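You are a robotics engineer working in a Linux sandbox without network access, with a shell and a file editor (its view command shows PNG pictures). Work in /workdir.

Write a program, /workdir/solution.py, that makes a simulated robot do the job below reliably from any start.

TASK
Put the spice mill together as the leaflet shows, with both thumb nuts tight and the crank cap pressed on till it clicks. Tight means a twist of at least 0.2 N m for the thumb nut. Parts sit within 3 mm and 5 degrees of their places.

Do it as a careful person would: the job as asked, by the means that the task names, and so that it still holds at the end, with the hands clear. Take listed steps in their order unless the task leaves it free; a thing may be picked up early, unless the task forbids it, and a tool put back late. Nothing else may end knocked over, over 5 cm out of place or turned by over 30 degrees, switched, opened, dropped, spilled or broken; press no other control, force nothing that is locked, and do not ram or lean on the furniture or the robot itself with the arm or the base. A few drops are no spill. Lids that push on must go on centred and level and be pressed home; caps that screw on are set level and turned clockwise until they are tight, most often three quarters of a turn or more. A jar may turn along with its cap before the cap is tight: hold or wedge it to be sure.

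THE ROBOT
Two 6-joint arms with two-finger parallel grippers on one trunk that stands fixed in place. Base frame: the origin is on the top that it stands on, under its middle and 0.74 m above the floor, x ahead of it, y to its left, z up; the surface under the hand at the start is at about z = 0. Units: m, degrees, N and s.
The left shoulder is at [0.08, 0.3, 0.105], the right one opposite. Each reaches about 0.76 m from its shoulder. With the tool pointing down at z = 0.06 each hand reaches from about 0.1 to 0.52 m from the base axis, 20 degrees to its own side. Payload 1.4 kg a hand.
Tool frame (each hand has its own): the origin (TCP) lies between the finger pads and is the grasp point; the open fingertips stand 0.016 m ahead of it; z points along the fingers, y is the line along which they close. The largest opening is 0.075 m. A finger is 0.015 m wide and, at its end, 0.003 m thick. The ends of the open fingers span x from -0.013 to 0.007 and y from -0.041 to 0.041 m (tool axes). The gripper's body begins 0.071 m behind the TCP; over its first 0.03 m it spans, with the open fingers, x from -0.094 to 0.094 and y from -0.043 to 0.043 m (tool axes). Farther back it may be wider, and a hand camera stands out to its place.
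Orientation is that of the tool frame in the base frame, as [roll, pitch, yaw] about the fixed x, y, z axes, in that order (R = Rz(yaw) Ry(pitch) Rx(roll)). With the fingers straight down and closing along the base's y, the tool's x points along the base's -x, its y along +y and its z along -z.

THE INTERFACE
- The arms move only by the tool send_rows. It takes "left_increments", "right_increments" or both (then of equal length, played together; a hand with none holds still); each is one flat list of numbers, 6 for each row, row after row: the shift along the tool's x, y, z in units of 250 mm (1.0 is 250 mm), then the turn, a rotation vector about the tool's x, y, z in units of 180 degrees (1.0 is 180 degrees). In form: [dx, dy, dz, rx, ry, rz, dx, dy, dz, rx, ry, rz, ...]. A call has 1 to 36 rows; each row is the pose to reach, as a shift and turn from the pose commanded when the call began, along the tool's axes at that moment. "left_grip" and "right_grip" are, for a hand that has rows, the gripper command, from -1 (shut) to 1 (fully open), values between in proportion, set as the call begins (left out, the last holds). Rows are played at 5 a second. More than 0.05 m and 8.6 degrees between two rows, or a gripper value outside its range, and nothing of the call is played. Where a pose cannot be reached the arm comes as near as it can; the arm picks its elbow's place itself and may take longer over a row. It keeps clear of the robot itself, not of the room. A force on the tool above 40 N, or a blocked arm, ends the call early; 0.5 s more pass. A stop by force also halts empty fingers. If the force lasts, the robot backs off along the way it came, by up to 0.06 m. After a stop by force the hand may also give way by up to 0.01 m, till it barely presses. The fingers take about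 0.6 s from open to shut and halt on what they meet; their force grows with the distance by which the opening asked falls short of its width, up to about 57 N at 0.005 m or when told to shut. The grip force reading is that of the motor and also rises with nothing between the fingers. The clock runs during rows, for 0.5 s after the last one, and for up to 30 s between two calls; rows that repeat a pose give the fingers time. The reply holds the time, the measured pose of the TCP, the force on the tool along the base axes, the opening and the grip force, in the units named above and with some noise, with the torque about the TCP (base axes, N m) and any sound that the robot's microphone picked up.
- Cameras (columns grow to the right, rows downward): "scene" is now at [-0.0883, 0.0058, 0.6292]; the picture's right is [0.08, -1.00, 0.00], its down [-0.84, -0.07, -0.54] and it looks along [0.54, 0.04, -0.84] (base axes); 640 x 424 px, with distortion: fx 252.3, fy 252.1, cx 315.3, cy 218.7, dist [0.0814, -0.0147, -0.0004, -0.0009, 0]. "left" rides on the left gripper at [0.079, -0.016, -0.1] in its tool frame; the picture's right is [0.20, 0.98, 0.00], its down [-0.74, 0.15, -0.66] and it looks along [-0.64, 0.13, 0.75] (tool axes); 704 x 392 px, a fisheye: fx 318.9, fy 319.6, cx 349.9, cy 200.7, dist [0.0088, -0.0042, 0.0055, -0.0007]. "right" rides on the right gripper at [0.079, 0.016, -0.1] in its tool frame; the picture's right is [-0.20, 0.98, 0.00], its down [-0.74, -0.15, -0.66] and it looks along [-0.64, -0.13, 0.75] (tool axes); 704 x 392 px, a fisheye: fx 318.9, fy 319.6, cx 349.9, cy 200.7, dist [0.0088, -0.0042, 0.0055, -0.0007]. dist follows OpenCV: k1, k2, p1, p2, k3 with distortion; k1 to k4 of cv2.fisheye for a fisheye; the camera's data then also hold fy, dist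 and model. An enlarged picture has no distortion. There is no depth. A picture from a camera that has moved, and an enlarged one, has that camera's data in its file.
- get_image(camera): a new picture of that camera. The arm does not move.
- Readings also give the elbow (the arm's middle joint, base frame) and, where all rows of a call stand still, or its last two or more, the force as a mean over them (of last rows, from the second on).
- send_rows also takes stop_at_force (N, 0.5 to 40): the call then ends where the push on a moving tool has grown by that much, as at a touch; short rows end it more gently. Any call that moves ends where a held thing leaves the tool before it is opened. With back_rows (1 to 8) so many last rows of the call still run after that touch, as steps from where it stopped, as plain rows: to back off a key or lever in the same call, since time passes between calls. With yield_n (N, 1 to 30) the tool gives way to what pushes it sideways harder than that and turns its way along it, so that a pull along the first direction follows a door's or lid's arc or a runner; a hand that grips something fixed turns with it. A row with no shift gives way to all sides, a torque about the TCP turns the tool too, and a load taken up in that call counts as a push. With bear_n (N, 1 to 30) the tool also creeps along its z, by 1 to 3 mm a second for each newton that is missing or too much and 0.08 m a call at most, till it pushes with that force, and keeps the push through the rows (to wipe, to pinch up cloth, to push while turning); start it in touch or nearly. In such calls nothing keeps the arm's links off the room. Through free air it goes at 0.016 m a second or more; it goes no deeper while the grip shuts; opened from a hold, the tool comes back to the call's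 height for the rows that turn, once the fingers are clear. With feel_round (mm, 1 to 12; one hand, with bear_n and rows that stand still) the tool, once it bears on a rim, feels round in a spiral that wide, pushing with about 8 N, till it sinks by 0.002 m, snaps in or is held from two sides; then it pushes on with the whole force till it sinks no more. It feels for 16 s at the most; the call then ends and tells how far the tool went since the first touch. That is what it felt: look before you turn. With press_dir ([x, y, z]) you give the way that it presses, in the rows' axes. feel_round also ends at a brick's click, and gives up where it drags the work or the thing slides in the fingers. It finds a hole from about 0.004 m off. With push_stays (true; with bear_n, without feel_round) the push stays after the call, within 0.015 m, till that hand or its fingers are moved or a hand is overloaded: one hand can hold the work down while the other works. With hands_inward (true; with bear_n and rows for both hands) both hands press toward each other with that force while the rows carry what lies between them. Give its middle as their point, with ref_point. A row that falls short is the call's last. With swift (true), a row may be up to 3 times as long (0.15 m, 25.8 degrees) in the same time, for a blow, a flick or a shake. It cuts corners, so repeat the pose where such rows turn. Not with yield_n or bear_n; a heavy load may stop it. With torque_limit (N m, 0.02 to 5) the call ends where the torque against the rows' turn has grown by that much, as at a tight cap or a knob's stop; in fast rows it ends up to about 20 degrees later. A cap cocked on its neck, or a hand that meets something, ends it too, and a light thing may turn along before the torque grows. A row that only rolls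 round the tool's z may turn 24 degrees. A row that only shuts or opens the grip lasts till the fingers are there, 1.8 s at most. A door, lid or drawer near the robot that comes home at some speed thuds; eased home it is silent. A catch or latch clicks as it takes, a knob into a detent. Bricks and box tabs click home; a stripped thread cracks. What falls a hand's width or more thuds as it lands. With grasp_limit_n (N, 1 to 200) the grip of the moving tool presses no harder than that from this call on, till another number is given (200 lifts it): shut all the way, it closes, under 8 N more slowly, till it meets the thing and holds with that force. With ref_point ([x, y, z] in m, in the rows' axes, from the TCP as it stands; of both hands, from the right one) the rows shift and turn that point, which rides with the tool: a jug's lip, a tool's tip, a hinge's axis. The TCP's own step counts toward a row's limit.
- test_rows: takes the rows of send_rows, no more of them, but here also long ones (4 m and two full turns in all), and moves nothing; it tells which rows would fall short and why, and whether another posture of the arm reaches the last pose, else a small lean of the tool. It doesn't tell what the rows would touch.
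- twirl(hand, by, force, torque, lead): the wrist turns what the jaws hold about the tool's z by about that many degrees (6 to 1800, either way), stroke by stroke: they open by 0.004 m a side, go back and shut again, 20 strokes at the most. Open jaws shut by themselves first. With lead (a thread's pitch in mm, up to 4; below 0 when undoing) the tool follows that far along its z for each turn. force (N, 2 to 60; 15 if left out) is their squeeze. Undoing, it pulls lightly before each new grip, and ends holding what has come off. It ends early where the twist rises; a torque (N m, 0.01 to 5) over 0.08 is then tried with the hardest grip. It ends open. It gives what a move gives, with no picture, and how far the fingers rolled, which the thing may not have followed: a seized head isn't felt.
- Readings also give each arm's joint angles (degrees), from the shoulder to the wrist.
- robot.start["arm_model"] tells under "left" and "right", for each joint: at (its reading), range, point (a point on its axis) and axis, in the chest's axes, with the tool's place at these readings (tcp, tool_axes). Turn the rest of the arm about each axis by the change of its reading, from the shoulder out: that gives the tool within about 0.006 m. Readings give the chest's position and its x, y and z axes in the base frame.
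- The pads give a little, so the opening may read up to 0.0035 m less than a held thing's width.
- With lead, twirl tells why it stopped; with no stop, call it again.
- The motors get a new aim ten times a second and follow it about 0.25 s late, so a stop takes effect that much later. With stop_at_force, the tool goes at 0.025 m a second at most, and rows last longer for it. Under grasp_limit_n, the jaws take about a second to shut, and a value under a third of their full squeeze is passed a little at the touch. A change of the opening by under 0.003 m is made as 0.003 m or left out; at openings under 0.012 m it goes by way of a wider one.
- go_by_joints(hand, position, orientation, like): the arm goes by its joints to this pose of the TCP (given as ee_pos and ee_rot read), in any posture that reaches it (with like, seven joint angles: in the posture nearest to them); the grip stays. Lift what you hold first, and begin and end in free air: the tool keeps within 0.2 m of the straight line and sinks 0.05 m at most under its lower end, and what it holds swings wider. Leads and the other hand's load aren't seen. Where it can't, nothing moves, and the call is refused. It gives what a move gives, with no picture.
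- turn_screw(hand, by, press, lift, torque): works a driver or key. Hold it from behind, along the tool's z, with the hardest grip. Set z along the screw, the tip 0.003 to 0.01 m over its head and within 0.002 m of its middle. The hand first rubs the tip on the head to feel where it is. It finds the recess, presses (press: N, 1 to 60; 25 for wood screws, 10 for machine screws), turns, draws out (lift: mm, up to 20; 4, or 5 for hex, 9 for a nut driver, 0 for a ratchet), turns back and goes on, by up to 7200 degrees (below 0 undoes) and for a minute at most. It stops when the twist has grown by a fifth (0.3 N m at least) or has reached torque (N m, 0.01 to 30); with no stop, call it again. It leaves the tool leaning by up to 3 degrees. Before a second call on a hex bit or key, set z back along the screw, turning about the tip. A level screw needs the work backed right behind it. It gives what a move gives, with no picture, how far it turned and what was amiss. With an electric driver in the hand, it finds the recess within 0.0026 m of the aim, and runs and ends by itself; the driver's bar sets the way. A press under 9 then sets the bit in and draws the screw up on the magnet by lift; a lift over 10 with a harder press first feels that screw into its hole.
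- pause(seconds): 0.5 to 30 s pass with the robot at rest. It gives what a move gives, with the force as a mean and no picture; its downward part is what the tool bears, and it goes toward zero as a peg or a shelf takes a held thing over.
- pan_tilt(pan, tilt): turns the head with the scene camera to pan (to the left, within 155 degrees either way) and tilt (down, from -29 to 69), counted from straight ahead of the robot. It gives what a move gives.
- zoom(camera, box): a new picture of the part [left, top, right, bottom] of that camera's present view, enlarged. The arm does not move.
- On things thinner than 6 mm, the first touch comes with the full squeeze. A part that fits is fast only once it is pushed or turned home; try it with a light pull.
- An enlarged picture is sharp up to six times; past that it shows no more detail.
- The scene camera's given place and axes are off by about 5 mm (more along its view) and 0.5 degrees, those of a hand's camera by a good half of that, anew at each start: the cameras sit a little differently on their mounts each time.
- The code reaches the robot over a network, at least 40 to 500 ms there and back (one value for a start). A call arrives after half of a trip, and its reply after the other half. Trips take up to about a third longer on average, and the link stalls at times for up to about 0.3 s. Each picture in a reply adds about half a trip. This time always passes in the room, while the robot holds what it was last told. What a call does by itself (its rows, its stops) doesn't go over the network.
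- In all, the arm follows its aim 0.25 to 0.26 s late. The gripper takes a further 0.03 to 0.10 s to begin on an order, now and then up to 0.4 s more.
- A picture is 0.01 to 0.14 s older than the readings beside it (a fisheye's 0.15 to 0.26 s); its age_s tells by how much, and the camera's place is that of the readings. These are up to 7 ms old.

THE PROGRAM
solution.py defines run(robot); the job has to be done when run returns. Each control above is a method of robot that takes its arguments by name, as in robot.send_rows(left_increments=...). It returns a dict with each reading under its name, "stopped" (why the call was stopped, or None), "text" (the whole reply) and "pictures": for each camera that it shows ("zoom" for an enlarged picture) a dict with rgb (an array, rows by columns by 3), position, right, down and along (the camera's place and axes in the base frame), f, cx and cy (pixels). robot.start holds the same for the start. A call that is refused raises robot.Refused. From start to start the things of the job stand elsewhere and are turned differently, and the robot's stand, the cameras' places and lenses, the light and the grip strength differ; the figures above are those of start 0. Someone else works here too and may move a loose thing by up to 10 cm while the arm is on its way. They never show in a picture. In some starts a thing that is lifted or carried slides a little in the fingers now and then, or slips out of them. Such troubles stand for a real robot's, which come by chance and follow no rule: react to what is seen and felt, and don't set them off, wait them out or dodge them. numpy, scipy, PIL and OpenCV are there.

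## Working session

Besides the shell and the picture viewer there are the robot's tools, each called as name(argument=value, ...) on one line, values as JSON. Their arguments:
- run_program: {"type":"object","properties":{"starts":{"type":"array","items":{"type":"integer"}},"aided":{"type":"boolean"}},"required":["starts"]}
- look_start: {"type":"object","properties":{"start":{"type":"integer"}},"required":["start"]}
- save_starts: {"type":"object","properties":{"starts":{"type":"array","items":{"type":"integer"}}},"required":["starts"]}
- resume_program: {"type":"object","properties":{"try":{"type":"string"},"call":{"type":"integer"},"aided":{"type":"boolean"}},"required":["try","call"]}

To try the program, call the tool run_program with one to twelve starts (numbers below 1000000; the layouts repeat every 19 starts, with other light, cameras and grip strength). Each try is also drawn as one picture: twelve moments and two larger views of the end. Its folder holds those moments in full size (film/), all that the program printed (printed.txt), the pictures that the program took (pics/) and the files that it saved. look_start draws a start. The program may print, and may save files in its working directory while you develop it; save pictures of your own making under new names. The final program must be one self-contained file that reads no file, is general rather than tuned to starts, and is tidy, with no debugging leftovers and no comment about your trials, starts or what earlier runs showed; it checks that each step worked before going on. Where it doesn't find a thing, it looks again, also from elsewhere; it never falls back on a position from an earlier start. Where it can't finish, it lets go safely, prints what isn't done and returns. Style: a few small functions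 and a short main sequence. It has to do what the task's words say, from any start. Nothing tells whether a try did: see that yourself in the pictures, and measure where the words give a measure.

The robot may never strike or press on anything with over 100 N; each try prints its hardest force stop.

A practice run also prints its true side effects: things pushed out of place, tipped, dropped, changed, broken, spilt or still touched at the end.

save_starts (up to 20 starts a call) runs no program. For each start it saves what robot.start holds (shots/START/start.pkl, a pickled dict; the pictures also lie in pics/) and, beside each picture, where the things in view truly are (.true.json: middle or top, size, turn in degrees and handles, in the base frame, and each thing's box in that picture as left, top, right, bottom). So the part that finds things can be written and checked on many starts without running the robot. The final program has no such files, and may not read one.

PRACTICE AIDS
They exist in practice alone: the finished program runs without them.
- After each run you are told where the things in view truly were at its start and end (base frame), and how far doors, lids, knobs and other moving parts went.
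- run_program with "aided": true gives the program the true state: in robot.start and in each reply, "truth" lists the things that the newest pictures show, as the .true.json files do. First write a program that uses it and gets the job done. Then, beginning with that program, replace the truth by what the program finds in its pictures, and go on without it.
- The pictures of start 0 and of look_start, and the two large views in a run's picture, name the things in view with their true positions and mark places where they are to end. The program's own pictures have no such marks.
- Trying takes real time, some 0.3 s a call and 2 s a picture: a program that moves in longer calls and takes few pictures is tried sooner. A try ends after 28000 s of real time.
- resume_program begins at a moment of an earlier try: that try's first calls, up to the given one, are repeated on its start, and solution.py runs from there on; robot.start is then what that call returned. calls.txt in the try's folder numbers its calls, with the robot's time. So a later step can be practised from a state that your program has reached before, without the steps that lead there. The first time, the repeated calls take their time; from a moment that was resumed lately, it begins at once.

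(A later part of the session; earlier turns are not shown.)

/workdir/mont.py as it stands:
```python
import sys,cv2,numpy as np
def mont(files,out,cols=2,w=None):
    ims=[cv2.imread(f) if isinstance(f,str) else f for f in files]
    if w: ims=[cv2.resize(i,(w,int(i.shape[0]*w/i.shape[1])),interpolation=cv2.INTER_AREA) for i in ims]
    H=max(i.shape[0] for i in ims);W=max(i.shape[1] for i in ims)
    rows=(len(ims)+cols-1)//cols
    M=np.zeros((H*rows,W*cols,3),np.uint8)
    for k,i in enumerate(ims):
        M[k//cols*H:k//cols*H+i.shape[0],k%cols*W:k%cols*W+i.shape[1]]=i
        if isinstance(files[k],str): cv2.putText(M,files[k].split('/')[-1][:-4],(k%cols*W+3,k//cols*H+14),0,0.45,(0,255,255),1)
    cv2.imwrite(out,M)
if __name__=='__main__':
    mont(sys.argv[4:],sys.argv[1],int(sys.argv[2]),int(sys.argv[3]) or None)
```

```bash
cd /workdir && cat src/h_plan.py src/i_bench.py
```

```text
# ---------------------------------------------------------------- choosing how to take a part

TILTS = (0, 8, 16, 24, 32, 40, 48)


class Space:
    """What an arm must keep clear of while the other one rests. The robot guards its own body by its readings."""

    def __init__(self, arm, pieces):
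        body = [(np.eye(4), c) for c in (MAST, *ROBOT.pieces)] + [(pose(p), LIMB) for p in limbs(-arm.side, REST)]
        body += [(forward(-arm.side, REST), HAND), (pose((0, 0.3, 0)), SHOULDER), (pose((0, -0.3, 0)), SHOULDER)]
        self.arm, self.room, self.body, self.upper_arm = arm, Room(body + pieces), Room(body), Room([(np.eye(4), UPPER_ARM)])

    def clearance(self, q, cloud):
        side, reading = self.arm.side, q - self.arm.usual_offset
        return min(self.room.clearance(side, q, cloud), self.body.clearance(side, reading, cloud) - 4,
                   self.upper_arm.gap(inv(arm_frames(side, q)[0]) @ forward(side, reading), cloud))


def moved(T, x=0.0, y=0.0, z=0.0):
    """The pose shifted along the base axes (mm)."""
    return pose(np.array([x, y, z]) * MM) @ T


def joint_room(arm, T):
    """How far (degrees) the joints are from their limits at a tool pose."""
    q = inverse(arm.side, T) - arm.offset
    return min((q - LOW).min(), (HIGH - q).min(), (155 - q[2]) / 2, (q[2] - 32) / 2)


def ease(arm, room, poses, opening):
    """How well the tool poses suit the arm: above 0 they can be done, and 10 is ample. Postures of a mishap count less."""
    joints = min(joint_room(arm, T) for T in poses) - 2
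    if joints < -5:
        return 1.5 * joints
    postures = [inverse(arm.side, T) for T in poses]
    gap = min(room.clearance(q, hand_cloud(arm.side, opening)) for q in postures)
    return min(10, 1.5 * joints, gap - 3) - sum(5 * np.exp(-(norm(postures[0] - q) / 30) ** 2) for q in arm.mishaps)


def ease_table(arm, room, grip, T, entry=None):
    """The ease of taking a part at T, or of fitting it there from the entry, for each tilt and heading."""
    table = np.full((len(TILTS), len(ALL_ROUND)), -99.0)
    for (i, tilt), heading in itertools.product(enumerate(TILTS), grip.headings if entry is None else ALL_ROUND):
        j, tool = heading // 15, T @ grip.tool(heading, tilt)
        if entry is None:
            poses = [tool, moved(tool, z=25), tool @ pose((0, 0, -35 * MM))]
        else:
            poses = [tool, moved(tool, *entry), moved(tool, *np.add(entry, (0, 0, 8)))]
        table[i, j] = ease(arm, room, poses, grip.opened(20 if entry is None else 10))
        table[i, j] -= 0.12 * tilt + 0.01 * abs(inverse(arm.side, tool)[5])
    return table


def both(a, b):
    """The ease of doing two things: mainly that of the harder one."""
    return min(a, b) + 0.1 * min(abs(a - b), 10)


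@dataclasses.dataclass
class Plan:
    """How a part is taken, and the pose to which it is brought."""
    ease: float
    arm: Arm = None
    grip: Grip = None
    tool: np.ndarray = None
    T: np.ndarray = None

    def __lt__(self, other):
        return self.ease < other.ease


def pair_up(part, arm, grip, taking, leaving, T):
    """The best plan for bringing a part to T, or to a turned pose in which it is the same."""
    score, tilt, heading, turn = max((both(taking[i, heading // 15], leaving[i, (heading + turn) // 15 % 24]), tilt, heading, turn)
                                     for i, tilt in enumerate(TILTS) for heading in grip.headings for turn in range(0, 360, 360 // part.turns))
    return Plan(score, arm, grip, grip.tool(heading, tilt), T @ pose(z=turn))


def vantages(arm, room, point):
    """Tool poses, well clear of everything, from which the hand's camera has the point in view."""
    poses = []
    for yaw, tilt, distance in itertools.product(ALL_ROUND[::2], (0, 20, 40), (0.21, 0.29)):
        R = hand_down((0, 0, 0), yaw, tilt)
        T = pose(point - apply(R, arm.lens.eye + distance * unit(np.array([-0.42, 0.1 * arm.side, 0.9])))) @ R
        if joint_room(arm, T) > 6 and room.clearance(inverse(arm.side, T), hand_cloud(arm.side, 75)) > 40:
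            poses.append(T)
    return poses


def raised(arm, q):
    """The posture q, and others above it that the arm can take."""
    bent = [q - (0, shoulder, elbow, 0, 0, 0) for shoulder, elbow in ((8, 0), (16, 0), (28, 0), (0, 20), (15, 20), (20, 45))]
    upright = [inverse(arm.side, moved(forward(arm.side, q), z=z)) for z in (60, 120)]

    def sound(p):
        wrist = pose(z=arm.side * p[0])[:2, :2] @ ((forward(arm.side, p) @ inv(WRIST_TO_TOOL))[:2, 3] - (0.06, 0.3 * arm.side))
        return wrist[0] > 0.07 and (p - arm.offset > LOW + 3).all() and (p - arm.offset < HIGH - 3).all()
    return [q] + [p for p in bent + upright if sound(p)]


def route(arm, room, goal):
    """Joint waypoints to the goal that keep clear of the room; the hand rises as far as that takes."""
    cloud, start = arm.cloud(), arm.q
    ends = [min(25, 0.7 * gap, gap) for gap in (room.clearance(start, cloud), room.clearance(goal, cloud))]

    @functools.cache
    def margin(a, b):
        path = np.linspace(a, b, int(abs(np.subtract(b, a)).max() / 2.5) + 2)
        needs = np.min([end + 2.5 * abs(path - q).max(1) for end, q in zip(ends, (start, goal))], axis=0).clip(None, 25)
        return min(room.clearance(q, cloud) - need for q, need in zip(path, needs))
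    ways = [np.array([start, up, over, goal]) for up in raised(arm, start) for over in raised(arm, goal)]
    ways.sort(key=lambda way: abs(np.diff(way, axis=0)).max(1).sum() + abs(way[1] - start).max() + abs(way[2] - goal).max())
    best = (-np.inf, None)
    for way in ways:
        legs = list(map(tuple, way))
        least = min(margin(*legs[:2]), margin(*legs[2:]))
        least = min(least, margin(*legs[1:3])) if least > best[0] else least
        if least > best[0]:
            best = least, way[1:]
        if least >= 0:
            break
    if DEBUG and best[0] < 0: print('route margin', best[0])
    return best[1]


# ---------------------------------------------------------------- the bench: what stands where

class Bench:
    def __init__(self, robot):
        self.robot, self.arms = robot, [Arm(robot, "left"), Arm(robot, "right")]
        self.parts = new_parts()
        self.drawer, self.ring, self.spindle, self.hopper, *self.nuts, self.crank, self.cap = self.parts
        self.mill, self.block, self.leaflet = Thing("mill", MILL), Thing("block", BLOCK, 4), Thing("leaflet", LEAFLET)
        self.overview, self.scene_fix = None, np.eye(4)

    def things(self, *but):
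        held = [arm.part for arm in self.arms]
        return [t for t in (self.mill, self.block, self.leaflet, *self.parts) if t.T is not None and t not in (*but, *held)]

    def room(self, arm, *but):
        return Space(arm, [(np.eye(4), TOP), (self.mill.T, WALL)] + [piece for thing in self.things(*but) for piece in solid(thing)])

    def blinds(self, thing, arm=None):
        """The shapes that may hide the thing."""
        middle = apply(thing.T, thing.shape.middle)
        near = [(t.shape, t.T) for t in self.things(thing, self.leaflet)
                if norm(apply(t.T, t.shape.middle) - middle) < t.shape.radius + thing.shape.radius + 0.06]
        return near + ([(arm.part.shape, arm.T @ arm.hold)] if arm and arm.part not in (None, thing) else [])

    def go(self, arm, T, **options):
        """Moves an arm round the things to a tool pose."""
        self.rest(*[other for other in self.arms if other is not arm or not arm.sure])
        arm.offset, arm.resting = arm.usual_offset, False
        arm.travel(route(arm, self.room(arm), inverse(arm.side, T)), **options)

    def rest(self, *arms):
        for arm in arms:
            if not arm.resting:
                arm.offset = arm.usual_offset
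                arm.travel(route(arm, self.room(arm), REST))
            if not arm.sure:
                arm.jump(REST)
            arm.resting = True

    def scene(self, at=None, radius=0.0):
        """A picture from the scene camera; enlarged round a place, if one is given."""
        if at is None:
            picture = self.robot.get_image(camera="scene")["pictures"]["scene"]
            self.overview = View(picture, self.scene_fix @ camera_pose(picture))
            return self.overview
        picture = self.robot.zoom(camera="scene", box=self.overview.box_round(at, radius))["pictures"]["zoom"]
        return View(picture, self.scene_fix @ camera_pose(picture))

    def find_mill(self):
        poses = [pose((0.32, y, 0), z=turn) for y in (-0.2, 0, 0.2) for turn in range(-66, 67, 6)]
        for pan in (25, -25, 0)[::-1]:
            self.robot.pan_tilt(pan=pan, tilt=58)
            T, share = best_stand(self.scene(), MILL, poses, 120)
            if DEBUG: print('mill', share, T[:2, 3], heading(T))
            if share > 0.55:
                self.mill.T = self.scene(apply(T, MILL.middle), 0.14).locate(MILL, T, (5, 5, 0, 0, 0, 2))[0]
                return
        raise Trouble("the mill is not to be seen")

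    def scan(self, look):
        """Finds the missing things among the patches that stand out in a camera's view; gives the places of the others."""
        wide, unknown = None, []
        passed = (abs(apply(inv(self.mill.T), TABLE)[..., :2] + (0.045, 0)) > (0.405, 0.57)).any(-1)
        for _ in range(16):
            missing = {t.shape: t for t in (self.block, *self.parts[::-1]) if t.T is None and t is not self.spindle}
            if not missing:
                break
            wide = wide or look()
            known = [(t.shape, t.T) for t in self.things()] + [(ROBOT, np.eye(4))]
            cells = open_table(wide, known)
            warm, dark = tints(wide, cells) if cells.any() else (cells, cells)
            patch = largest_patch((warm | dark) & ~passed)
            if patch is None:
                break
            close = look(TABLE[patch].mean(0), 0.04 + 1.5 * CELL * patch.sum() ** 0.5)
            thing, T = recognise(close, missing.values(), patch, known, cells, warm, dark)
            if DEBUG: print('  patch', TABLE[patch].mean(0)[:2], patch.sum(), thing and thing.name, snap(close, [(thing.shape, T, known)] if thing else [], 'patch'))
            if thing is None:
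                passed |= patch
                unknown.append(TABLE[patch].mean(0))
                continue
            thing.T = T
            if thing is self.block and self.spindle.T is None:
                share = close.locate(SPINDLE, moved(T, z=8), (1, 1, 1, 1, 1, 1), others=known)[1]
                if DEBUG: print('  spindle', share)
                self.spindle.T = moved(T, z=8) if share > 0.35 else None
        return unknown

    def find_leaflet(self):
        poses = [self.mill.T @ pose((0.17, y, 0), z=turn) for y in (-0.3, -0.1, 0.1, 0.3) for turn in range(-21, 22, 3)]
        T, share = best_stand(self.scene(), LEAFLET, poses, 130, [(MILL, self.mill.T)], (10, 10, 3, 0.5, 0.5, 3))
        if DEBUG: print('leaflet', share, T[:2, 3], heading(T))
        self.leaflet.T = T if share > 0.42 else None

    def on_mill(self, thing):
        return thing.T is not None and thing.T[2, 3] > 4 * MM and abs(apply(inv(self.mill.T) @ thing.T, thing.shape.middle)[:2]).max() < 0.1

    def survey(self):
        """Looks over the table with the scene camera, and finds anew all that is no longer where it was."""
        self.rest(*self.arms)
        view = self.scene()
        for thing in self.things(self.mill, self.leaflet, self.spindle):
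            if thing.fitted or self.on_mill(thing):
                continue
            others = self.blinds(thing)
            shown = len(view.edges(thing.shape, thing.T, others)[0]) / (1 + len(view.edges(thing.shape, thing.T)[0]))
            share = view.fit(thing.shape, thing.T, thing.T, (4, 4, 0, 0, 0, 2), thing.T, others, slack=5)[1]
            if DEBUG: print(f'  check {thing.name} shown {shown:.2f} share {share:.2f}')
            if shown > 0.5 and share < 0.55:
                thing.T = None
        if self.spindle in self.things() and not self.on_mill(self.spindle) and self.block.T is None:
            self.spindle.T = None
        if self.spindle.T is None:
            self.block.T = None
        return self.scan(self.scene)

    def search(self, leads):
        """Looks with the hands, from close by, for parts that the scene camera did not show: at the leads, then round the mill."""
        usual = [(0.13, 0), (0.12, 0.16), (0.12, -0.16), (-0.16, 0), (0, 0.3), (0, -0.3), (-0.1, 0.42), (-0.1, -0.42)]
        for point in (*leads[:2], *[apply(self.mill.T, (x, y, 0)) for x, y in usual]):
            if all(part.T is not None for part in self.parts):
                return
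            ring = apply(inv(self.mill.T), point) + lathe((45, 10), sides=12)
            options = [(sum(MILL.hides(ring, apply(inv(self.mill.T) @ T, arm.lens.eye))) + 20 * norm(T[:3, 3] - point), arm, T)
                       for arm in self.arms for T in vantages(arm, self.room(arm), point)]
            if options:
                _, arm, T = min(options, key=lambda option: option[0])
                self.go(arm, T, opening=75)
                self.scan(arm.look)

    def sight(self, arm, doubt=(2, 2, 2, 0.6, 0.6, 0.6)):
        """Finds where the hand truly is from its view of the mill."""
        rough, before, arm.offset = doubt[0] > 5, arm.offset, arm.usual_offset
        view = arm.look() if rough else arm.look(apply(self.mill.T, (0, 0, 0.075)), 0.11)
        T, share = view.locate(MILL, self.mill.T, doubt, arm.T, self.blinds(self.mill, arm), *((100, 6) if rough else ()))
        if DEBUG: print(f'  sight {share:.2f}', apart(arm.T, self.mill.T @ inv(T) @ arm.T, (0, 0, 0)), snap(view, [(MILL, T, self.blinds(self.mill, arm))], 'sight'))
        if share > 0.55:
            arm.learn(T, self.mill.T)
        else:
            arm.offset = before
        return share > 0.55

    def sample_views(self, arm):
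        """Looks at the mill from postures far apart; gives their joint readings and the mill's pose in the tool frame."""
        poses, samples, tried = vantages(arm, self.room(arm), apply(self.mill.T, (0, 0, 0.06))), [], []
        while poses and len(samples) < 4 and len(tried) < 8:
            others = tried or [np.array([0, 0, 200, 0, 90, 0])]
            poses.sort(key=lambda T: min(norm((inverse(arm.side, T) - q) * (1, 2, 2, 1, 1, 0.5)) for q in others))
            self.go(arm, poses.pop(), opening=75)
            tried.append(arm.q)
            if self.sight(arm, (14, 14, 8, 4, 4, 4)):
                arm.usual_offset = arm.offset
                if self.sight(arm):
                    samples.append((arm.q - arm.offset, inv(arm.T) @ self.mill.T))
        if len(samples) < 2:
            raise Trouble(f"the {arm.name} hand does not see the mill")
        return samples

    def calibrate(self):
        """Finds the errors of the joint readings, and by how much the scene camera misplaces things."""
        def misfit(x):
            mill = moved(self.mill.T, *x[12:14]) @ pose(z=x[14])
            errors = [apart(mill, forward(arm.side, q + offset) @ seen, (0, 0, 0.06)) / (1, 1, 1, 0.4, 0.4, 0.4)
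                      for arm, offset, views in zip(self.arms, (x[:6], x[6:12]), samples) for q, seen in views]
            return np.r_[np.ravel(errors), x / np.r_[(1, 0.6, 0.6, 3, 3, 3) * 2, 12, 12, 1]]
        samples = [self.sample_views(arm) for arm in self.arms]
        x = least_squares(misfit, np.zeros(15), loss="soft_l1", f_scale=2).x
        if DEBUG: print('calib', x, 'rms', np.sqrt((misfit(x)[:-15] ** 2).mean()))
        self.arms[0].usual_offset, self.arms[1].usual_offset = x[:6], x[6:12]
        self.scene_fix = moved(self.mill.T, *x[12:14]) @ pose(z=x[14]) @ inv(self.mill.T)
        for thing in self.things():
            thing.T = self.scene_fix @ thing.T

    def spot(self, arm, part, doubt):
        """Finds a part anew from the hand, near where it is thought to be."""
        view = arm.look(apply(part.T, part.shape.middle), part.shape.radius + 2 * doubt[0] * MM)
        T, share = view.locate(part.shape, part.T, doubt, others=self.blinds(part, arm))
        if DEBUG: print(f'  spot {part.name} {share:.2f}', apart(part.T, T, (0, 0, 0)), snap(view, [(part.shape, T, self.blinds(part, arm))], 'spot'))
        if share > 0.5:
            part.T = T
        return share > 0.5
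```

```bash
cd /workdir && cat src/j_handle.py
```

```text
# ---------------------------------------------------------------- handling parts

DOWN = np.array([0, 0, -1.0])
PECKS = [(0, 0), (1.1, 0), (-1.1, 0), (0, 0.9), (0, -0.9), (2.2, 0), (-2.2, 0), (0, 0), (3.3, 0), (-3.3, 0)]


def measure_hold(arm):
    """Measures how the part sits in the fingers; tells whether that was plain to see."""
    part, grasp = arm.part, arm.T @ pose((0, 0, 0.01))
    if not arm.holds():
        raise Trouble(f"the {part.name} is not in the fingers")
    view = arm.look(apply(arm.T @ arm.hold, part.shape.middle), part.shape.radius + 8 * MM)
    T, share = view.locate(part.shape, arm.T @ arm.hold, (1.5, 0.5, 1.5, 0.7, 1.5, 0.7), grasp)
    if share < 0.62:
        slid = view.locate(part.shape, arm.T @ arm.hold, (5, 0.7, 5, 3, 12, 8), grasp, guesses=100, fits=6)
        T, share = slid if slid[1] > share + 0.05 else (T, share)
    if DEBUG: print(f'  hold {part.name} {arm.opening:.1f} {arm.reply.get(arm.name + "_grasp_force")}N {share:.2f}', untwist(inv(arm.T) @ T @ inv(arm.hold)) / UNITS, apply(inv(arm.T) @ T, part.shape.middle) / MM, snap(view, [(part.shape, T, ())], 'hold'))
    if share > 0.45:
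        arm.hold = inv(arm.T) @ T
    return share > 0.45


def check_hold(arm):
    if not measure_hold(arm):
        raise Trouble(f"the {arm.part.name} sits askew in the fingers")


def way_out(bench, arm):
    """The shift (mm) that frees the held part from the table, or from the mill if it is there."""
    part = arm.part
    part.T = arm.T @ arm.hold
    off = (inv(bench.mill.T) @ part.T - part.seat)[:3, 3] / MM
    if part is bench.drawer and -55 < off[0] < 60 and abs(off[1]) < 15 and part.T[2, 3] < 0.02:
        return bench.mill.T[:3, :3] @ (-58 - off[0], 0, 0)
    return 0, 0, max(0, part.entry[2] + 6 - off[2]) if bench.on_mill(part) else 25


def take(bench, part, plan):
    arm, grip, tool = plan.arm, plan.grip, plan.tool
    bench.go(arm, part.T @ tool @ pose((0, 0, -45 * MM)), opening=grip.opened(20))
    for doubt, back in (((10, 10, 5, 1, 1, 4), 12), ((2, 2, 2, 0.7, 0.7, 1), 0)):
        if not bench.spot(arm, part, doubt):
            arm.glide(arm.T @ pose((0, 0, -30 * MM)))
            bench.rest(arm)
            part.T = None
            raise Trouble(f"the {part.name} is not where it was")
        arm.glide(part.T @ tool @ pose((0, 0, -back * MM)), step=8 if back else 4)
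    arm.settle(part.T @ tool, (0, 0, 0.01), (1, 1, 1, 1.2, 1.2, 1.5))
    arm.grip(0, grasp_limit_n=200)
    arm.part, arm.hold, arm.width = part, inv(arm.T) @ part.T, grip.width
    arm.hold[1, 3] -= apply(arm.hold, (grip.shift * MM, 0, (grip.tips + 5) * MM))[1]
    arm.glide(moved(arm.T, *way_out(bench, arm)), step=5)
    check_hold(arm)


def let_go(arm):
    """Takes the strain off, opens the fingers and backs away."""
    arm.play([arm.q + arm.lead(np.zeros(6))] * 2)
    arm.grip(min(75, arm.width + 14))
    arm.glide(arm.T @ pose((0, 0, -35 * MM)))


def release(arm):
    part, arm.part = arm.part, None
    part.T = arm.T @ arm.hold
    let_go(arm)


def set_down(bench, arm, T):
    bench.go(arm, moved(T, z=25) @ inv(arm.hold))
    measure_hold(arm)
    arm.glide(moved(T, z=-4) @ inv(arm.hold), step=4)
    part = arm.part
    release(arm)
    part.T = pose((*part.T[:2, 3], T[2, 3]), z=heading(part.T))


def free_places(bench, part):
    """Places on the table, between the arms, with room for the part in any turn."""
    others = Room([piece for thing in bench.things(part) for piece in solid(thing)] + [(np.eye(4), c) for c in ROBOT.pieces]
                  + ([] if bench.drawer.fitted or part is bench.drawer else [(bench.mill.T, DRAWER_LANE)]))
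    middle = part.shape.middle * (1, 1, 0)
    rim = lathe((norm(part.shape.corners[:, :2] - middle[:2], axis=1).max() / MM, 5), (0, 5), sides=16)
    places = [(others.gap(pose((x, y, 0)), rim), (x, y, 0)) for x in np.arange(0.13, 0.46, 0.03) for y in np.arange(-0.39, 0.4, 0.03)
              if (abs(apply(inv(bench.mill.T), (x, y, 0))[:2] + (0.03, 0)) < (0.27, 0.48)).all()]
    chosen = []
    for gap, place in sorted(places, key=lambda p: 60 * abs(p[1][1]) - min(p[0], 40)):
        if gap > 10 and len(chosen) < 12 and all(norm(np.subtract(place, other)) > 0.065 for other in chosen):
            chosen.append(place)
    return chosen


def free_hands(bench):
    """After a mishap: puts back on the table a part that is still held, and forgets the place of one that is lost."""
    for arm in bench.arms:
        part = arm.part
        if arm.holds():
            arm.glide(moved(arm.T, *way_out(bench, arm)), step=5)
            room, places = bench.room(arm), [pose(place, z=turn) @ pose(part.shape.middle * (-1, -1, 0))
                                             for place in free_places(bench, part) for turn in ALL_ROUND[::2]]
            places = [moved(bench.block.T, z=8) @ pose(z=turn) for turn in ALL_ROUND] if part is bench.spindle else places
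            set_down(bench, arm, max(places, key=lambda T: ease(arm, room, [T @ inv(arm.hold)], min(75, arm.width + 14))))
        elif part:
            part.T, arm.part = None, None
            let_go(arm)


def fitting_tables(bench, part):
    """The ease tables at the part's seat, for each arm and grip."""
    ignored = [p for p in bench.parts if part is bench.drawer and in_lane(bench, p)]
    seat, entry = bench.mill.T @ part.seat, bench.mill.T[:3, :3] @ part.entry
    return {(arm, grip): grey_opening(ease_table(arm, bench.room(arm, part, *ignored), grip, seat, entry), (1, part.swing // 15 + 1), mode="wrap")
            for arm in bench.arms for grip in part.grips if grip.fits}


def in_lane(bench, part):
    return part.T is not None and Room([(bench.mill.T, DRAWER_LANE)]).gap(part.T, part.shape.cloud) < 0


def plan_fit(bench, part, T, rooms, fitting):
    """The best plan for taking the part from T straight to its seat."""
    return max(pair_up(part, arm, grip, ease_table(arm, rooms[arm], grip, T), table, bench.mill.T @ part.seat)
               for (arm, grip), table in fitting.items())


def plan_relay(bench, part, rooms, fitting):
    """The best plan for moving the part to a place on the table from which it can be fitted."""
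    takings = {(arm, grip): ease_table(arm, room, grip, part.T) for arm, room in rooms.items() for grip in part.grips}
    best = Plan(-np.inf)
    for place, turn in itertools.product(free_places(bench, part), range(0, 360 // part.turns, 30)):
        T = pose(place, z=turn) @ pose(part.shape.middle * (-1, -1, 0))
        onward = plan_fit(bench, part, T, rooms, fitting).ease
        for (arm, grip), taking in takings.items():
            if min(onward, taking.max()) + 0.7 > best.ease:
                plan = pair_up(part, arm, grip, taking, ease_table(arm, rooms[arm], grip, T), T)
                best = max(best, dataclasses.replace(plan, ease=both(plan.ease, onward)))
    return best


def fetch(bench, part, aside=False):
    """Takes the part with a hand that can fit it, moving it over the table first if need be; or just moves it aside."""
    if part.T is None:
        raise Trouble(f"the {part.name} is not to be found")
    for _ in range(3):
        rooms, fitting = {arm: bench.room(arm, part) for arm in bench.arms}, fitting_tables(bench, part)
        direct = Plan(-np.inf) if aside else plan_fit(bench, part, part.T, rooms, fitting)
        relay = Plan(-np.inf) if direct.ease > 0 or part is bench.spindle else plan_relay(bench, part, rooms, fitting)
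        if DEBUG and direct.arm: print('plan', part.name, round(direct.ease, 1), direct.arm.name + str(direct.grip.shift), round(180 - lean(direct.tool)), round(heading(direct.tool @ pose(y=180))))
        if DEBUG and relay.arm: print('relay', round(relay.ease, 1), relay.arm.name, part.name, relay.grip.shift, round(180 - lean(relay.tool)), relay.T[:2, 3], round(heading(relay.T)))
        if max(direct, relay).ease < -8:
            break
        if direct.ease + 2 > relay.ease:
            take(bench, part, direct)
            return direct.arm, direct.T
        take(bench, part, relay)
        set_down(bench, relay.arm, relay.T)
        if aside:
            return relay.arm, relay.T
    raise Trouble(f"no hand can take the {part.name}")


def align(bench, arm, T, within=(0.4, 0.4, 1, 0.8, 0.8, 1), point=(0, 0, 0), rounds=4):
    """Brings a point of the held part to its place in a pose near the mill, by eye."""
    check_hold(arm)
    for _ in range(rounds):
        bench.sight(arm)
        at = apply(arm.hold, point)
        error = apart(arm.T, T @ inv(arm.hold), at)
        if DEBUG: print('  align', error)
        if (abs(error) < np.multiply(within, 1.3)).all():
            break
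        if abs(error).max() > 4:
            arm.glide(T @ inv(arm.hold), step=4)
        arm.settle(T @ inv(arm.hold), at, within)


def advance(arm, T, way, stride=6):
    """Moves the held part along a way to a pose, in short strides; tells how far (mm) from there it is held up."""
    def left():
        return (T - arm.T @ arm.hold)[:3, 3] @ way / MM
    stalls = 0
    while left() > 1.2 and stalls < 3:
        before, step = left(), min(left(), stride)
        arm.glide(moved(T, *(way * (step - before))) @ inv(arm.hold), step=3)
        if DEBUG: print('   advance', round(before - step, 1), apart(T, arm.T @ arm.hold, (0, 0, 0)), arm.force)
        if before - left() < 0.5 * step and left() > 1.2:
            arm.press(way * (4 + 2 * stalls), arm.hold[:3, 3], shake=0.5)
            if DEBUG: print('   shake', apart(T, arm.T @ arm.hold, (0, 0, 0)), arm.force)
            T = pose((arm.T @ arm.hold - T)[:3, 3] + way * left() * MM) @ T
            stalls += 1 if before - left() > 1.5 else 2
    return left()


def height(arm, seat):
    return (arm.T @ arm.hold - seat)[2, 3] / MM


def lower(bench, arm, seat, touch, goal, within=(0.5, 0.5, 1, 0.8, 0.8, 3), point=(0, 0, 0)):
    """Lowers the held part past the height (mm over its seat) where it can catch, trying a little aside if it does."""
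    at = apply(arm.hold, point)
    if arm.part.turns == 24:
        seat = pose(seat[:3, 3], z=heading(arm.T @ arm.hold))
    for peck in PECKS:
        target = moved(seat, *(pose(z=heading(arm.T))[:2, :2] @ peck))
        slant = jacobian(arm.side, inverse(arm.side, moved(target, z=touch) @ inv(arm.hold)), at)[:3, 1]
        align(bench, arm, moved(target, *(3 * slant / slant[2] + (0, 0, touch))), within, point)
        arm.dip(height(arm, seat) - touch + 4, at)
        if DEBUG: print('   dip', peck, apart(moved(target, z=touch), arm.T @ arm.hold, point), arm.force)
        if height(arm, seat) > touch - 2.5:
            arm.press(DOWN * 3, at, shake=0.5)
            if DEBUG: print('   dip shake', apart(moved(target, z=touch), arm.T @ arm.hold, point), arm.force)
        if height(arm, seat) < touch - 2.5 and advance(arm, moved(target, z=goal), DOWN) < 4:
            return
        if height(arm, seat) < touch - 5:
            arm.glide(moved(target, z=touch) @ inv(arm.hold), step=3)
        arm.dip(height(arm, seat) - touch - 3, at)
    raise Trouble(f"the {arm.part.name} does not go in")


def confirm(bench, arm, part, seat, play=1.5):
    """Checks by eye that a part sits on its seat, in which it may have so many degrees of play."""
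    part.T = seat
    bench.sight(arm)
    seen = bench.spot(arm, part, (1, 1, 3, play, play, play) if part.entry[2] else (3, 1, 1, 1, 1, 1))
    error = apart(seat, part.T, (0, 0, 0))
    if DEBUG: print('  confirm', part.name, seen, error)
    if DEBUG: bias(bench, arm, part, 'seat', seat)
    if not seen or norm(error[:3]) > 2.5 or norm(error[3:5]) > 2.5 + play:
        raise Trouble(f"the {part.name} is not on its seat")
```

```bash
cd /workdir && cat src/k_steps.py
```

```text
# ---------------------------------------------------------------- the steps of the leaflet

def fit_drawer(bench, drawer):
    if not bench.on_mill(drawer):
        slide_in(bench, drawer)
    push_home(bench, drawer, bench.mill.T @ drawer.seat @ pose((0.0483, 0, 0)))


def slide_in(bench, drawer):
    """Puts the drawer far enough into its slot to stay there."""
    for part in bench.parts[1:]:
        if in_lane(bench, part) and part is not bench.spindle:
            fetch(bench, part, aside=True)
    arm, seat = fetch(bench, drawer)
    mouth, back, inward = seat @ pose((-0.042, 0, 0)), (0.093, 0, 0), seat[:3, 0]
    bench.go(arm, mouth @ pose((-0.014, 0, 0.01)) @ inv(arm.hold))
    for side, up in ((0, 0), (0, 0), (0.8, 0.5), (-0.8, 0.5), (0, -1), (0, 1.5)):
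        aim = mouth @ pose((0, side * MM, up * MM))
        align(bench, arm, aim @ pose((-0.0042, 0, 0.008), y=1.5), (1.5, 0.5, 1.5, 1, 1, 1), back)
        align(bench, arm, aim @ pose((-0.0042, 0, 0.002), y=1.5), (1.5, 0.5, 2, 1, 1, 1), back, rounds=1)
        if advance(arm, aim @ pose((0.015, 0, 0.002), y=1.5), inward, 7) < 4 and advance(arm, aim @ pose((0.042, 0, 0.001)), inward, 14) < 8:
            return release(arm)
        arm.glide(mouth @ pose((-0.008, 0, 0.003)) @ inv(arm.hold), step=4)
    raise Trouble("the drawer does not go in")


def push_home(bench, drawer, home):
    """Pushes the drawer home by its knob with the shut fingers."""
    tips, knob = Grip(0, 13), home @ pose((-0.029, 0, 0))
    tables = [ease_table(arm, bench.room(arm, drawer), tips, knob, knob[:3, 0] * -60)[:, 0] for arm in bench.arms]
    k, i = np.unravel_index(np.argmax(tables), np.shape(tables))
    arm, grip = bench.arms[k], tips.tool(0, TILTS[i])
    bench.go(arm, knob @ pose((-0.06, 0, 0)) @ grip, opening=0)
    bench.sight(arm)
    for x in (-40, -20, 0, 12, -30):
        arm.glide(knob @ pose((x * MM, 0, 0)) @ grip, step=4)
        if DEBUG: print('  poke', x, apart(knob @ grip, arm.T, (0, 0, 0)), arm.force)
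    confirm(bench, arm, drawer, home)


def fit_ring(bench, ring):
    arm, seat = fetch(bench, ring)
    bench.go(arm, moved(seat, z=28) @ inv(arm.hold))
    lower(bench, arm, seat, 13, -1, within=(0.5, 0.5, 1, 0.8, 0.8, 1))
    release(arm)
    confirm(bench, arm, ring, seat)


def fit_spindle(bench, spindle):
    arm, seat = fetch(bench, spindle)
    bench.go(arm, moved(seat, z=48) @ inv(arm.hold))
    align(bench, arm, moved(seat, z=37), (1, 1, 2, 1, 1, 3), rounds=2)
    advance(arm, moved(seat, z=12), DOWN, 9)
    lower(bench, arm, seat, 8.4, -1)
    release(arm)
    confirm(bench, arm, spindle, seat)


def fit_hopper(bench, hopper):
    arm, seat = fetch(bench, hopper)
    bench.go(arm, moved(seat, z=104) @ inv(arm.hold))
    lower(bench, arm, seat, 41, 24, within=(0.8, 0.8, 2, 0.7, 0.7, 1), point=(0, 0, 0.04))
    lower(bench, arm, seat, 20.5, -1, within=(0.5, 0.5, 1.5, 0.7, 0.7, 0.5))
    release(arm)
    confirm(bench, arm, hopper, seat)


def fit_nut(bench, nut):
    if not bench.on_mill(nut):
        arm, seat = fetch(bench, nut)
        bench.go(arm, moved(seat, z=35) @ inv(arm.hold))
        lower(bench, arm, seat, 16.9, 8)
        release(arm)
    confirm(bench, screw_down(bench, nut), nut, bench.mill.T @ nut.seat)


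def widest_swing(bench, nut):
    """The arm, tilt, middle heading and half stroke with which a nut on its stud is best turned."""
    options = []
    for arm in bench.arms:
        table = ease_table(arm, bench.room(arm, nut), nut.grips[0], bench.mill.T @ nut.seat, (0, 0, 10))
        for half in range(15, 91, 15):
            least = grey_erosion(table, (1, half * 2 // 15 + 1), mode="wrap")
            i, j = np.unravel_index(least.argmax(), least.shape)
            options.append((min(least[i, j], 5) + 0.1 * half - 99 * (least[i, j] < 0), arm, TILTS[i], ALL_ROUND[j], half))
    if DEBUG: print('swing', [(round(float(o[0]), 1), o[1].name, *o[2:]) for o in options if o[0] > 0])
    return max(options, key=lambda option: option[0])[1:]


def arc(first, last, step):
    """Tool poses, step degrees apart, on the clockwise turn about an upright axis that leads from one pose to another."""
    move = last @ inv(first)
    pivot, turn = pose((*np.linalg.solve(np.eye(2) - move[:2, :2], move[:2, 3]), 0)), heading(move) % 360 - 360
    return [pivot @ pose((0, 0, move[2, 3] * s), z=turn * s) @ inv(pivot) @ first for s in np.linspace(0, 1, int(-turn / step) + 2)]


def ribs(bench, arm, nut):
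    """The phase (complex) of the ribs on the side of a nut that faces the camera, at several heights."""
    view = arm.look(apply(nut.T, NUT.middle), 0.02)
    nut.T, share = view.locate(NUT, nut.T, (2, 2, 3, 0, 0, 0), others=bench.blinds(nut), guesses=1)
    if DEBUG: print(f'    ribs {share:.2f}', apart(bench.mill.T @ nut.seat, nut.T, (0, 0, 0))[:3], round(arm.opening, 1), end='')
    if share < 0.5 or abs(arm.opening - 25) > 2.5:
        raise Trouble("the thumb nut is not in the fingers")
    a = np.arctan2(*(view.eye - nut.T[:3, 3])[1::-1]) + np.linspace(-1, 1, 150)
    rings = MM * np.array([np.c_[r * np.cos(a), r * np.sin(a), z + 0 * a] for r, z in RIB_RINGS])
    colours = cv2.remap(view.rgb, view.pixels(nut.T[:3, 3] + rings).astype(np.float32), None, cv2.INTER_LINEAR)
    return np.gradient(np.log(colours.sum(2) + 20.0), axis=1) * np.hanning(len(a)) @ np.exp(1j * RIBS * a)


def is_tight(bench, arm, nut):
    """Whether the nut stands still while the hand, with its hardest grip, twists it twice by half a rib."""
    before = ribs(bench, arm, nut)
    for _ in range(2):
        axis = pose(nut.T[:3, 3])
        arm.follow([axis @ pose(z=-share * 180 / RIBS) @ inv(axis) @ arm.T for share in (0.5, 1)])
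        after = ribs(bench, arm, nut)
        if DEBUG: print(' turned', round(np.angle(after @ before.conj(), deg=True) / RIBS, 1), round(abs(after @ before.conj()) / norm(after) / norm(before), 2))
        if abs(np.angle(after @ before.conj(), deg=True)) / RIBS > 2:
            return False
        before = after
    return True


def screw_down(bench, nut):
    """Runs a nut down its stud, stroke by stroke, until it is tight; gives the arm that did it."""
    arm, tilt, middle, half = widest_swing(bench, nut)
    seat = bench.mill.T @ nut.seat
    first, last = (seat @ nut.grips[0].tool(middle + turn, tilt) @ pose((-MM, 0, 0)) for turn in (half, -half))
    nut.T, arm.width = moved(seat, z=4), nut.grips[0].width
    bench.go(arm, moved(last, z=30), opening=42)
    bench.sight(arm)
    arm.glide(last, step=4)
    bench.sight(arm)
    readings = inverse(arm.side, last) - arm.offset
    arm.follow(arc(first, last, 7)[::-1])
    bench.sight(arm)
    path = arc(first, moved(forward(arm.side, readings + arm.offset), z=-0.5), 20 - 0.3 * tilt)
    for _ in range(1800 // half):
        arm.settle(path[0], (0, 0, 0.01), (1.8, 1.8, 1.5, 2, 2, 6), tries=2)
        arm.grip(0, grasp_limit_n=200)
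        if is_tight(bench, arm, nut):
            let_go(arm)
            return arm
        arm.follow(path[1:], swift=True)
        arm.grip(40)
        arm.follow(path[::-1], swift=True)
    raise Trouble("the thumb nut does not get tight")


def find_hex(bench, arm):
    """Measures where the top of the spindle stands, and how its hexagon is turned."""
    spindle = bench.spindle
    spindle.T = bench.mill.T @ spindle.seat
    bench.sight(arm)
    view, others = arm.look(apply(spindle.T, TIP.middle), 0.015), bench.blinds(spindle, arm)
    centred = view.locate(TIP, spindle.T, (1.2, 1.2, 0.3, 0, 0, 20), others=others)[0]
    poses = [pose(centred[:3, 3], z=heading(spindle.T) + turn) for turn in range(-30, 30, 6)]
    fits = [view.fit(TIP, T, T, (1, 1, 0.3, 0, 0, 4), T, others, 0.3) for T in poses]
    T, share = max(fits, key=lambda found: found[1])
    if DEBUG: print('  hex', np.array([f[1] for f in fits]), apart(spindle.T, T, (0, 0, 0)), snap(view, [(TIP, T, others)], 'hex'))
    if share < 0.5:
        raise Trouble("the top of the spindle is not to be seen")
    spindle.T = T
    return (heading(inv(bench.mill.T) @ T) + 30) % 60 - 30


def fit_crank(bench, crank):
    arm, seat = fetch(bench, crank)
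    bench.go(arm, moved(seat, z=48) @ inv(arm.hold))
    turn = find_hex(bench, arm)
    turn = max((turn, turn - np.copysign(60, turn)),
               key=lambda a: min(4, joint_room(arm, moved(seat, z=28) @ pose(z=a) @ inv(arm.hold))) - 0.02 * abs(a))
    seat = moved(seat, *(bench.spindle.T - seat)[:2, 3] / MM)
    arm.glide(moved(seat, z=28) @ pose(z=turn) @ inv(arm.hold), step=6)
    lower(bench, arm, seat @ pose(z=turn), 19.7, -1, within=(0.5, 0.5, 1, 0.8, 0.8, 1.5))
    here = pose((arm.T @ arm.hold)[:3, 3], z=heading(seat))
    arm.follow([here @ pose(z=a) @ inv(arm.hold) for a in np.linspace(turn, -np.clip(turn, -7, 7), 10)])
    arm.settle(here @ inv(arm.hold), arm.hold[:3, 3], (1.5, 1.5, 2, 1.5, 1.5, 0.7))
    release(arm)
    confirm(bench, arm, crank, seat, play=6)
    if DEBUG: show_truth(bench, 'mill crank', 'burr spindle')


def fit_cap(bench, cap):
    arm, seat = fetch(bench, cap)
    bench.go(arm, moved(seat, z=35) @ inv(arm.hold))
    bench.sight(arm)
    bench.spot(arm, bench.crank, (1.2, 1.2, 0.3, 0.3, 0.3, 2))
    seat = moved(seat, *(bench.crank.T - seat)[:2, 3] / MM)
    arm.sounds = ""
    lower(bench, arm, seat, 8.6, 5)
    for force in range(8, 25, 3):
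        if "snap" in arm.sounds or norm(apart(seat, arm.T @ arm.hold, (0, 0, 0))[:2]) > 6 or height(arm, seat) < -2.5:
            break
        arm.press(DOWN * force, arm.hold[:3, 3])
        if DEBUG: print('  press', force, apart(seat, arm.T @ arm.hold, (0, 0, 0)), arm.force)
    if "snap" not in arm.sounds:
        raise Trouble("the cap does not click")
    release(arm)
    if DEBUG: bench.sight(arm); bias(bench, arm, cap, 'seat', seat); show_truth(bench, 'mill crank', 'burr spindle', 'crank cap')


# ---------------------------------------------------------------- the job

def get_ready(bench):
    for arm in bench.arms:
        arm.wake()
    bench.find_mill()
    bench.find_leaflet()
    bench.survey()
    bench.calibrate()
    if DEBUG: report(bench); save(bench, 'wake')


def install(bench, part, step):
    free_hands(bench)
    bench.search(bench.survey())
    step(bench, part)
    part.fitted = True
    if DEBUG: save(bench, str(bench.parts.index(part)))


def withdraw(bench):
    free_hands(bench)
    bench.rest(*bench.arms)


def persist(bench, action, *things):
    """Does an action, and after a mishap begins it anew; tells whether it worked in the end."""
    for arm in bench.arms:
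        arm.mishaps.clear()
    for _ in range(TRIES):
        try:
            action(bench, *things)
            return True
        except (Trouble, bench.robot.Refused) as trouble:
            print(f"Mishap: {trouble}.")
            for arm in bench.arms:
                arm.mishaps.append(arm.q)
            if DEBUG: say(bench.robot.n, str(trouble)[:150])
    return False


def run(robot):
    if DEBUG: robot = Tap(robot)
    bench = Bench(robot)
    if persist(bench, get_ready):
        go_on(bench)


def go_on(bench):
    steps = (fit_drawer, fit_ring, fit_spindle, fit_hopper, fit_nut, fit_nut, fit_crank, fit_cap)
    for part, step in zip(bench.parts, steps):
        if not part.fitted and not persist(bench, install, part, step):
            break
    persist(bench, withdraw)
    left = [part.name for part in bench.parts if not part.fitted]
    print("Not fitted: " + ", ".join(left) + "." if left else "The mill is put together.")
    if DEBUG: say(left); show_truth(bench, *NAME)
```

```bash
cd /workdir && ls runs | tail -12 && ls runs/047_start0 | grep -v '^d[0-9]' && cat tmp/v.sh && cat tmp/p1.sh && cat tmp/off.py && cat exp/go.py && cp -r src old/src_047
```

```text
043_start2
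044_start0
045_start0
046_start2
047_start0
047_start1
047_start10
047_start17
047_start4
047_start5
047_start6
047_start7
calls.txt
ck_wake.pkl
film
film.png
lag.txt
log.txt
pics
printed.txt
solution.py
#!/bin/bash
# v.sh run from-pattern n
f=$(ls -d /workdir/runs/$1*|head -1)/log.txt
sed -n "/CHECKPOINT $2 /,/CHECKPOINT [0-9]* /p" $f | grep -v "^  check\|BIAS" | sed 's/  */ /g; s/\[ /[/g; s/ \]/]/g' | cut -c1-${4:-130} | grep -v "${5:-XXXX}" | head -${3:-60}
(python3 tmp/p1.py 0 1 2 3 4 5 6 7 8 9 > tmp/p1a.txt &  python3 tmp/p1.py 10 11 12 13 14 15 16 17 18 > tmp/p1b.txt; wait); cat tmp/p1a.txt tmp/p1b.txt | awk '/^==/{printf "\n%s %s:",$2,$3; next} /^time/{printf " [%ss]",$2; next} /^plan/{n=NF; s=$(n-3); if(s<1 || $2=="drawer") printf " %s %s %s/%s/%s |",$(n-4),s,$(n-2),$(n-1),$n; next} /^relay/{printf " RELAY %s %s %s %s |",$2,$3,$4,$5; next} /swing/{gsub(/[(),]/,""); if($5<45) printf " swing %s |",$5; next} {printf " %s |",$0}'
import sys,os,glob,json,pickle
import numpy as np
from PIL import Image
os.makedirs('/workdir/tmp/off',exist_ok=True); os.chdir('/workdir/tmp/off')
for f in sorted(glob.glob('/workdir/src/[a-z]*_*.py'))+['/workdir/exp/common.py']: exec(compile(open(f).read(),f,'exec'))
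print=say
def pic(run,name):
    f=glob.glob(f'/workdir/runs/{run}*/pics/{name}*.json')[0]; f=f.replace('.true','')
    d=json.load(open(f)); d['rgb']=np.array(Image.open(f[:-5]+'.png').convert('RGB')); return d
class NoRobot:
    start={}; Refused=Exception
def bench_of(run,tag): return load(NoRobot(),run,tag)
def run(robot):
    go_on(load(robot,'RUN','TAG'))
```

View /workdir/start0/pics/000_scene.png

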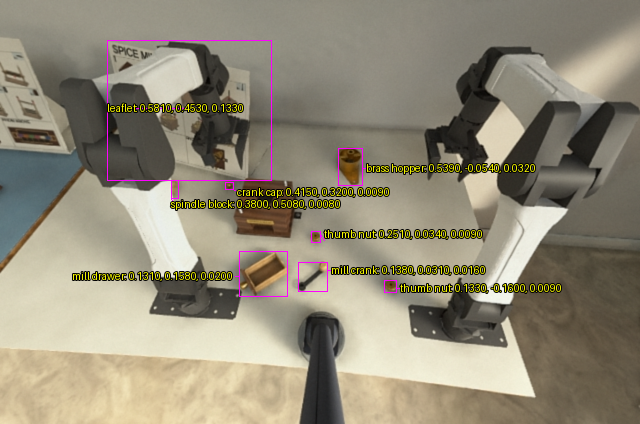

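```bash
cd /workdir && grep -n "Mishap" runs/047_*/log.txt | cut -c1-150; echo; grep -n -B14 "Mishap: the thumb" runs/047_start5/log.txt | sed 's/  */ /g' | cut -c1-150; echo; sed -n '/CHECKPOINT 6 /,$p' runs/047_start17/log.txt | grep -v "^  check" | sed 's/  */ /g' | cut -c1-120 | head -50
```

```text
runs/047_start0/log.txt:160:Mishap: the drawer does not go in.
runs/047_start0/log.txt:218:Mishap: the left arm was stopped (stopped in row 7 (left hand): the force on the tool passed its limit at 41 N (the readin
runs/047_start0/log.txt:238:Mishap: the drawer is not where it was.
runs/047_start0/log.txt:251:Mishap: the drawer is not where it was.
runs/047_start1/log.txt:156:Mishap: the hopper is not where it was.
runs/047_start10/log.txt:59:Mishap: the drawer is not where it was.
runs/047_start10/log.txt:82:Mishap: the drawer sits askew in the fingers.
runs/047_start10/log.txt:109:Mishap: the drawer sits askew in the fingers.
runs/047_start10/log.txt:136:Mishap: the drawer sits askew in the fingers.
runs/047_start17/log.txt:218:Mishap: the left arm was stopped (stopped in row 9 (left hand): the held thing left the tool; the commanded pose is now t
runs/047_start17/log.txt:340:Mishap: the crank cap is not where it was.
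runs/047_start17/log.txt:345:Mishap: the crank cap is not to be found.
runs/047_start17/log.txt:347:Mishap: the crank cap is not to be found.
runs/047_start17/log.txt:350:Mishap: the crank cap is not to be found.
runs/047_start4/log.txt:69:Mishap: the right arm was stopped (stopped in row 5 (right hand): the held thing left the tool; the commanded pose is now t
runs/047_start4/log.txt:81:Mishap: the drawer is not where it was.
runs/047_start4/log.txt:93:Mishap: the drawer is not where it was.
runs/047_start4/log.txt:105:Mishap: the drawer is not where it was.
runs/047_start5/log.txt:92:Mishap: the drawer is not on its seat.
runs/047_start5/log.txt:110:Mishap: the drawer is not on its seat.
runs/047_start5/log.txt:198:Mishap: the right arm was stopped (stopped in row 7 (right hand): the held thing left the tool; the commanded pose is now 
runs/047_start5/log.txt:258:    ribs 0.83 [-1.58 -1.31  8.25] 0.0Mishap: the thumb nut is not in the fingers.
runs/047_start5/log.txt:394:Mishap: the crank cap is not in the fingers.
runs/047_start6/log.txt:55:Mishap: the drawer is not where it was.
runs/047_start6/log.txt:109:Mishap: the ring burr is not where it was.
runs/047_start7/log.txt:51:Mishap: the drawer is not where it was.
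runs/047_start7/log.txt:90:Mishap: the drawer is not on its seat.
runs/047_start7/log.txt:325:Mishap: the crank is not on its seat.

244- sight 0.81 [ 0.06 1.5 0.16 -0.08 0.03 0.02] #91
245- align [ 2.95 -4.3 -13.77 -0.04 -0.1 -0.25]
246- sight 0.79 [ 0.95 -0.8 -1.47 0.25 -0.08 -0.39] #92
247- align [ 0.29 2.75 2.37 -0.25 0.1 -1.64]
248- sight 0.79 [ 0.47 -0.65 -1.42 0.29 -0.03 -0.27] #93
249- align [ 1.41 0.86 -1.98 -1.14 0.13 -0.47]
250- sight 0.79 [ 0.8 -0.99 -0.29 0.41 -0.28 -0.28] #94
251- align [-0.55 0.49 -2.02 -1.05 0.72 0.06]
252- dip (0, 0) [-0.1 -0.84 -6.39 0.12 1. 2.56] [-5.3 -4.1 -2.9]
253- advance 0.0 [ 0.32 -0.24 -0.44 -0.01 -0.02 0.33] [ 3.5 2. -0.7]
254-swing [(4.8, 'left', 8, 300, 15), (6.3, 'left', 8, 315, 30), (7.6, 'left', 8, 315, 45), (7.2, 'left', 8, 300, 60), (8.6, 'left', 8, 315, 75), (6.5
255- sight 0.74 [-3.18 3.27 -3.02 0.2 -0.41 0.52] #95
256- sight 0.81 [-1.76 1.68 1.33 0.32 -0.39 0.2 ] #96
257- sight 0.66 [ 3.65 1.92 -0.42 0.29 -0.42 0.37] #97
258: ribs 0.83 [-1.58 -1.31 8.25] 0.0Mishap: the thumb nut is not in the fingers.

CHECKPOINT 6 696 t 1221.4
plan crank cap -2.7 left0 32 -105
relay 1.4 left crank cap 0 0 [0.13 0. ] -90
 spot crank cap 0.88 [-0.94 -0.72 0.02 -0.1 0.22 -0.49] #129
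 spot crank cap 0.18 [ 0.39 -2.91 0.55 0.12 0.03 -0.01] #130
Mishap: the crank cap is not where it was.
 patch [0.01 0.52] 74 None #131
 patch [0.28 0.26] 134 None #132
 patch [0.68 0.41] 47 None #133
Mishap: the crank cap is not to be found.
Mishap: the crank cap is not to be found.
 patch [0.67 0.41] 66 None #134
Mishap: the crank cap is not to be found.
Not fitted: crank cap.
TRUTH mill drawer [-28.34 4.33 29. ] -90.0 0 [0.01, 0.049]
TRUTH ring burr [ 6.65 5.74 73. ] -90.0 0 [0.06, 0.086]
TRUTH burr spindle [ 5.65 5.73 107. ] -152.0 0 [0.052, 0.162]
TRUTH brass hopper [ 5.65 5.73 106. ] -45.0 0 [0.074, 0.137]
TRUTH mill crank [ 6.08 -31.27 156. ] -92.0 8 [0.133, 0.178]
TRUTH thumb nut [-44.94 56.14 86. ] -138.0 0 [0.077, 0.095]
TRUTH thumb nut [ 58.23 -44.66 86. ] 179.0 0 [0.077, 0.095]
TRUTH crank cap [118.91 -15.96 9. ] -8.0 0 [0.0, 0.018]
```

```bash
cd /workdir && sed -n 254p runs/047_start5/log.txt; cat runs/047_start5/printed.txt | head; cat tmp/pc.py; grep -n "" runs/047_start5/calls.txt | awk -F: '$1>=515 && $1<=560' | cut -c1-100 | head -5
```

```text
swing [(4.8, 'left', 8, 300, 15), (6.3, 'left', 8, 315, 30), (7.6, 'left', 8, 315, 45), (7.2, 'left', 8, 300, 60), (8.6, 'left', 8, 315, 75), (6.5, 'right', 24, 75, 15), (8.0, 'right', 24, 90, 30), (6.0, 'right', 8, 15, 45), (6.7, 'right', 8, 15, 60)]
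121 the drawer is not on its seat
133 the drawer is not on its seat
248 the right arm was stopped (stopped in row 7 (right hand): the held thing left the tool; the commanded pose is now the measured one)
371 the thumb nut is not in the fingers
921 the crank cap is not in the fingers
[]
import sys,glob
run=glob.glob(f'/workdir/runs/{sys.argv[1]}*')[0]; a,b=int(sys.argv[2]),int(sys.argv[3])
calls=[int(l.split()[0]) for l in open(run+'/calls.txt') if l.split()[-1]=='zoom']
z=sorted(glob.glob(run+'/pics/*_zoom.png'),key=lambda f:int(f.split('/')[-1].split('_')[0]))
if len(z)!=len(calls): print('mismatch',len(z),len(calls),file=sys.stderr)
print(*[f for c,f in zip(calls,z) if a<=c<=b])
515:515 784.2 s send_rows
516:516 784.4 s zoom
517:517 786.3 s send_rows
518:518 786.4 s zoom
519:519 788.9 s send_rows
```

```bash
cd /workdir && sed -n 358,374p runs/047_start5/calls.txt; rm -f tmp/a.png; python3 mont.py tmp/a.png 4 400 runs/047_start5/d095* runs/047_start5/d096* runs/047_start5/d097* $(python3 tmp/pc.py 047_start5 370 371)
```

```text
358 554.8 s send_rows
359 556.0 s send_rows
360 558.3 s send_rows
361 561.9 s send_rows
362 566.4 s send_rows
363 566.5 s zoom
364 569.8 s send_rows
365 569.9 s zoom
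366 576.7 s send_rows
367 576.8 s zoom
368 578.7 s send_rows
369 580.0 s send_rows
370 581.2 s send_rows
371 581.3 s zoom
372 585.1 s send_rows
373 585.2 s get_image
374 589.2 s send_rows
```

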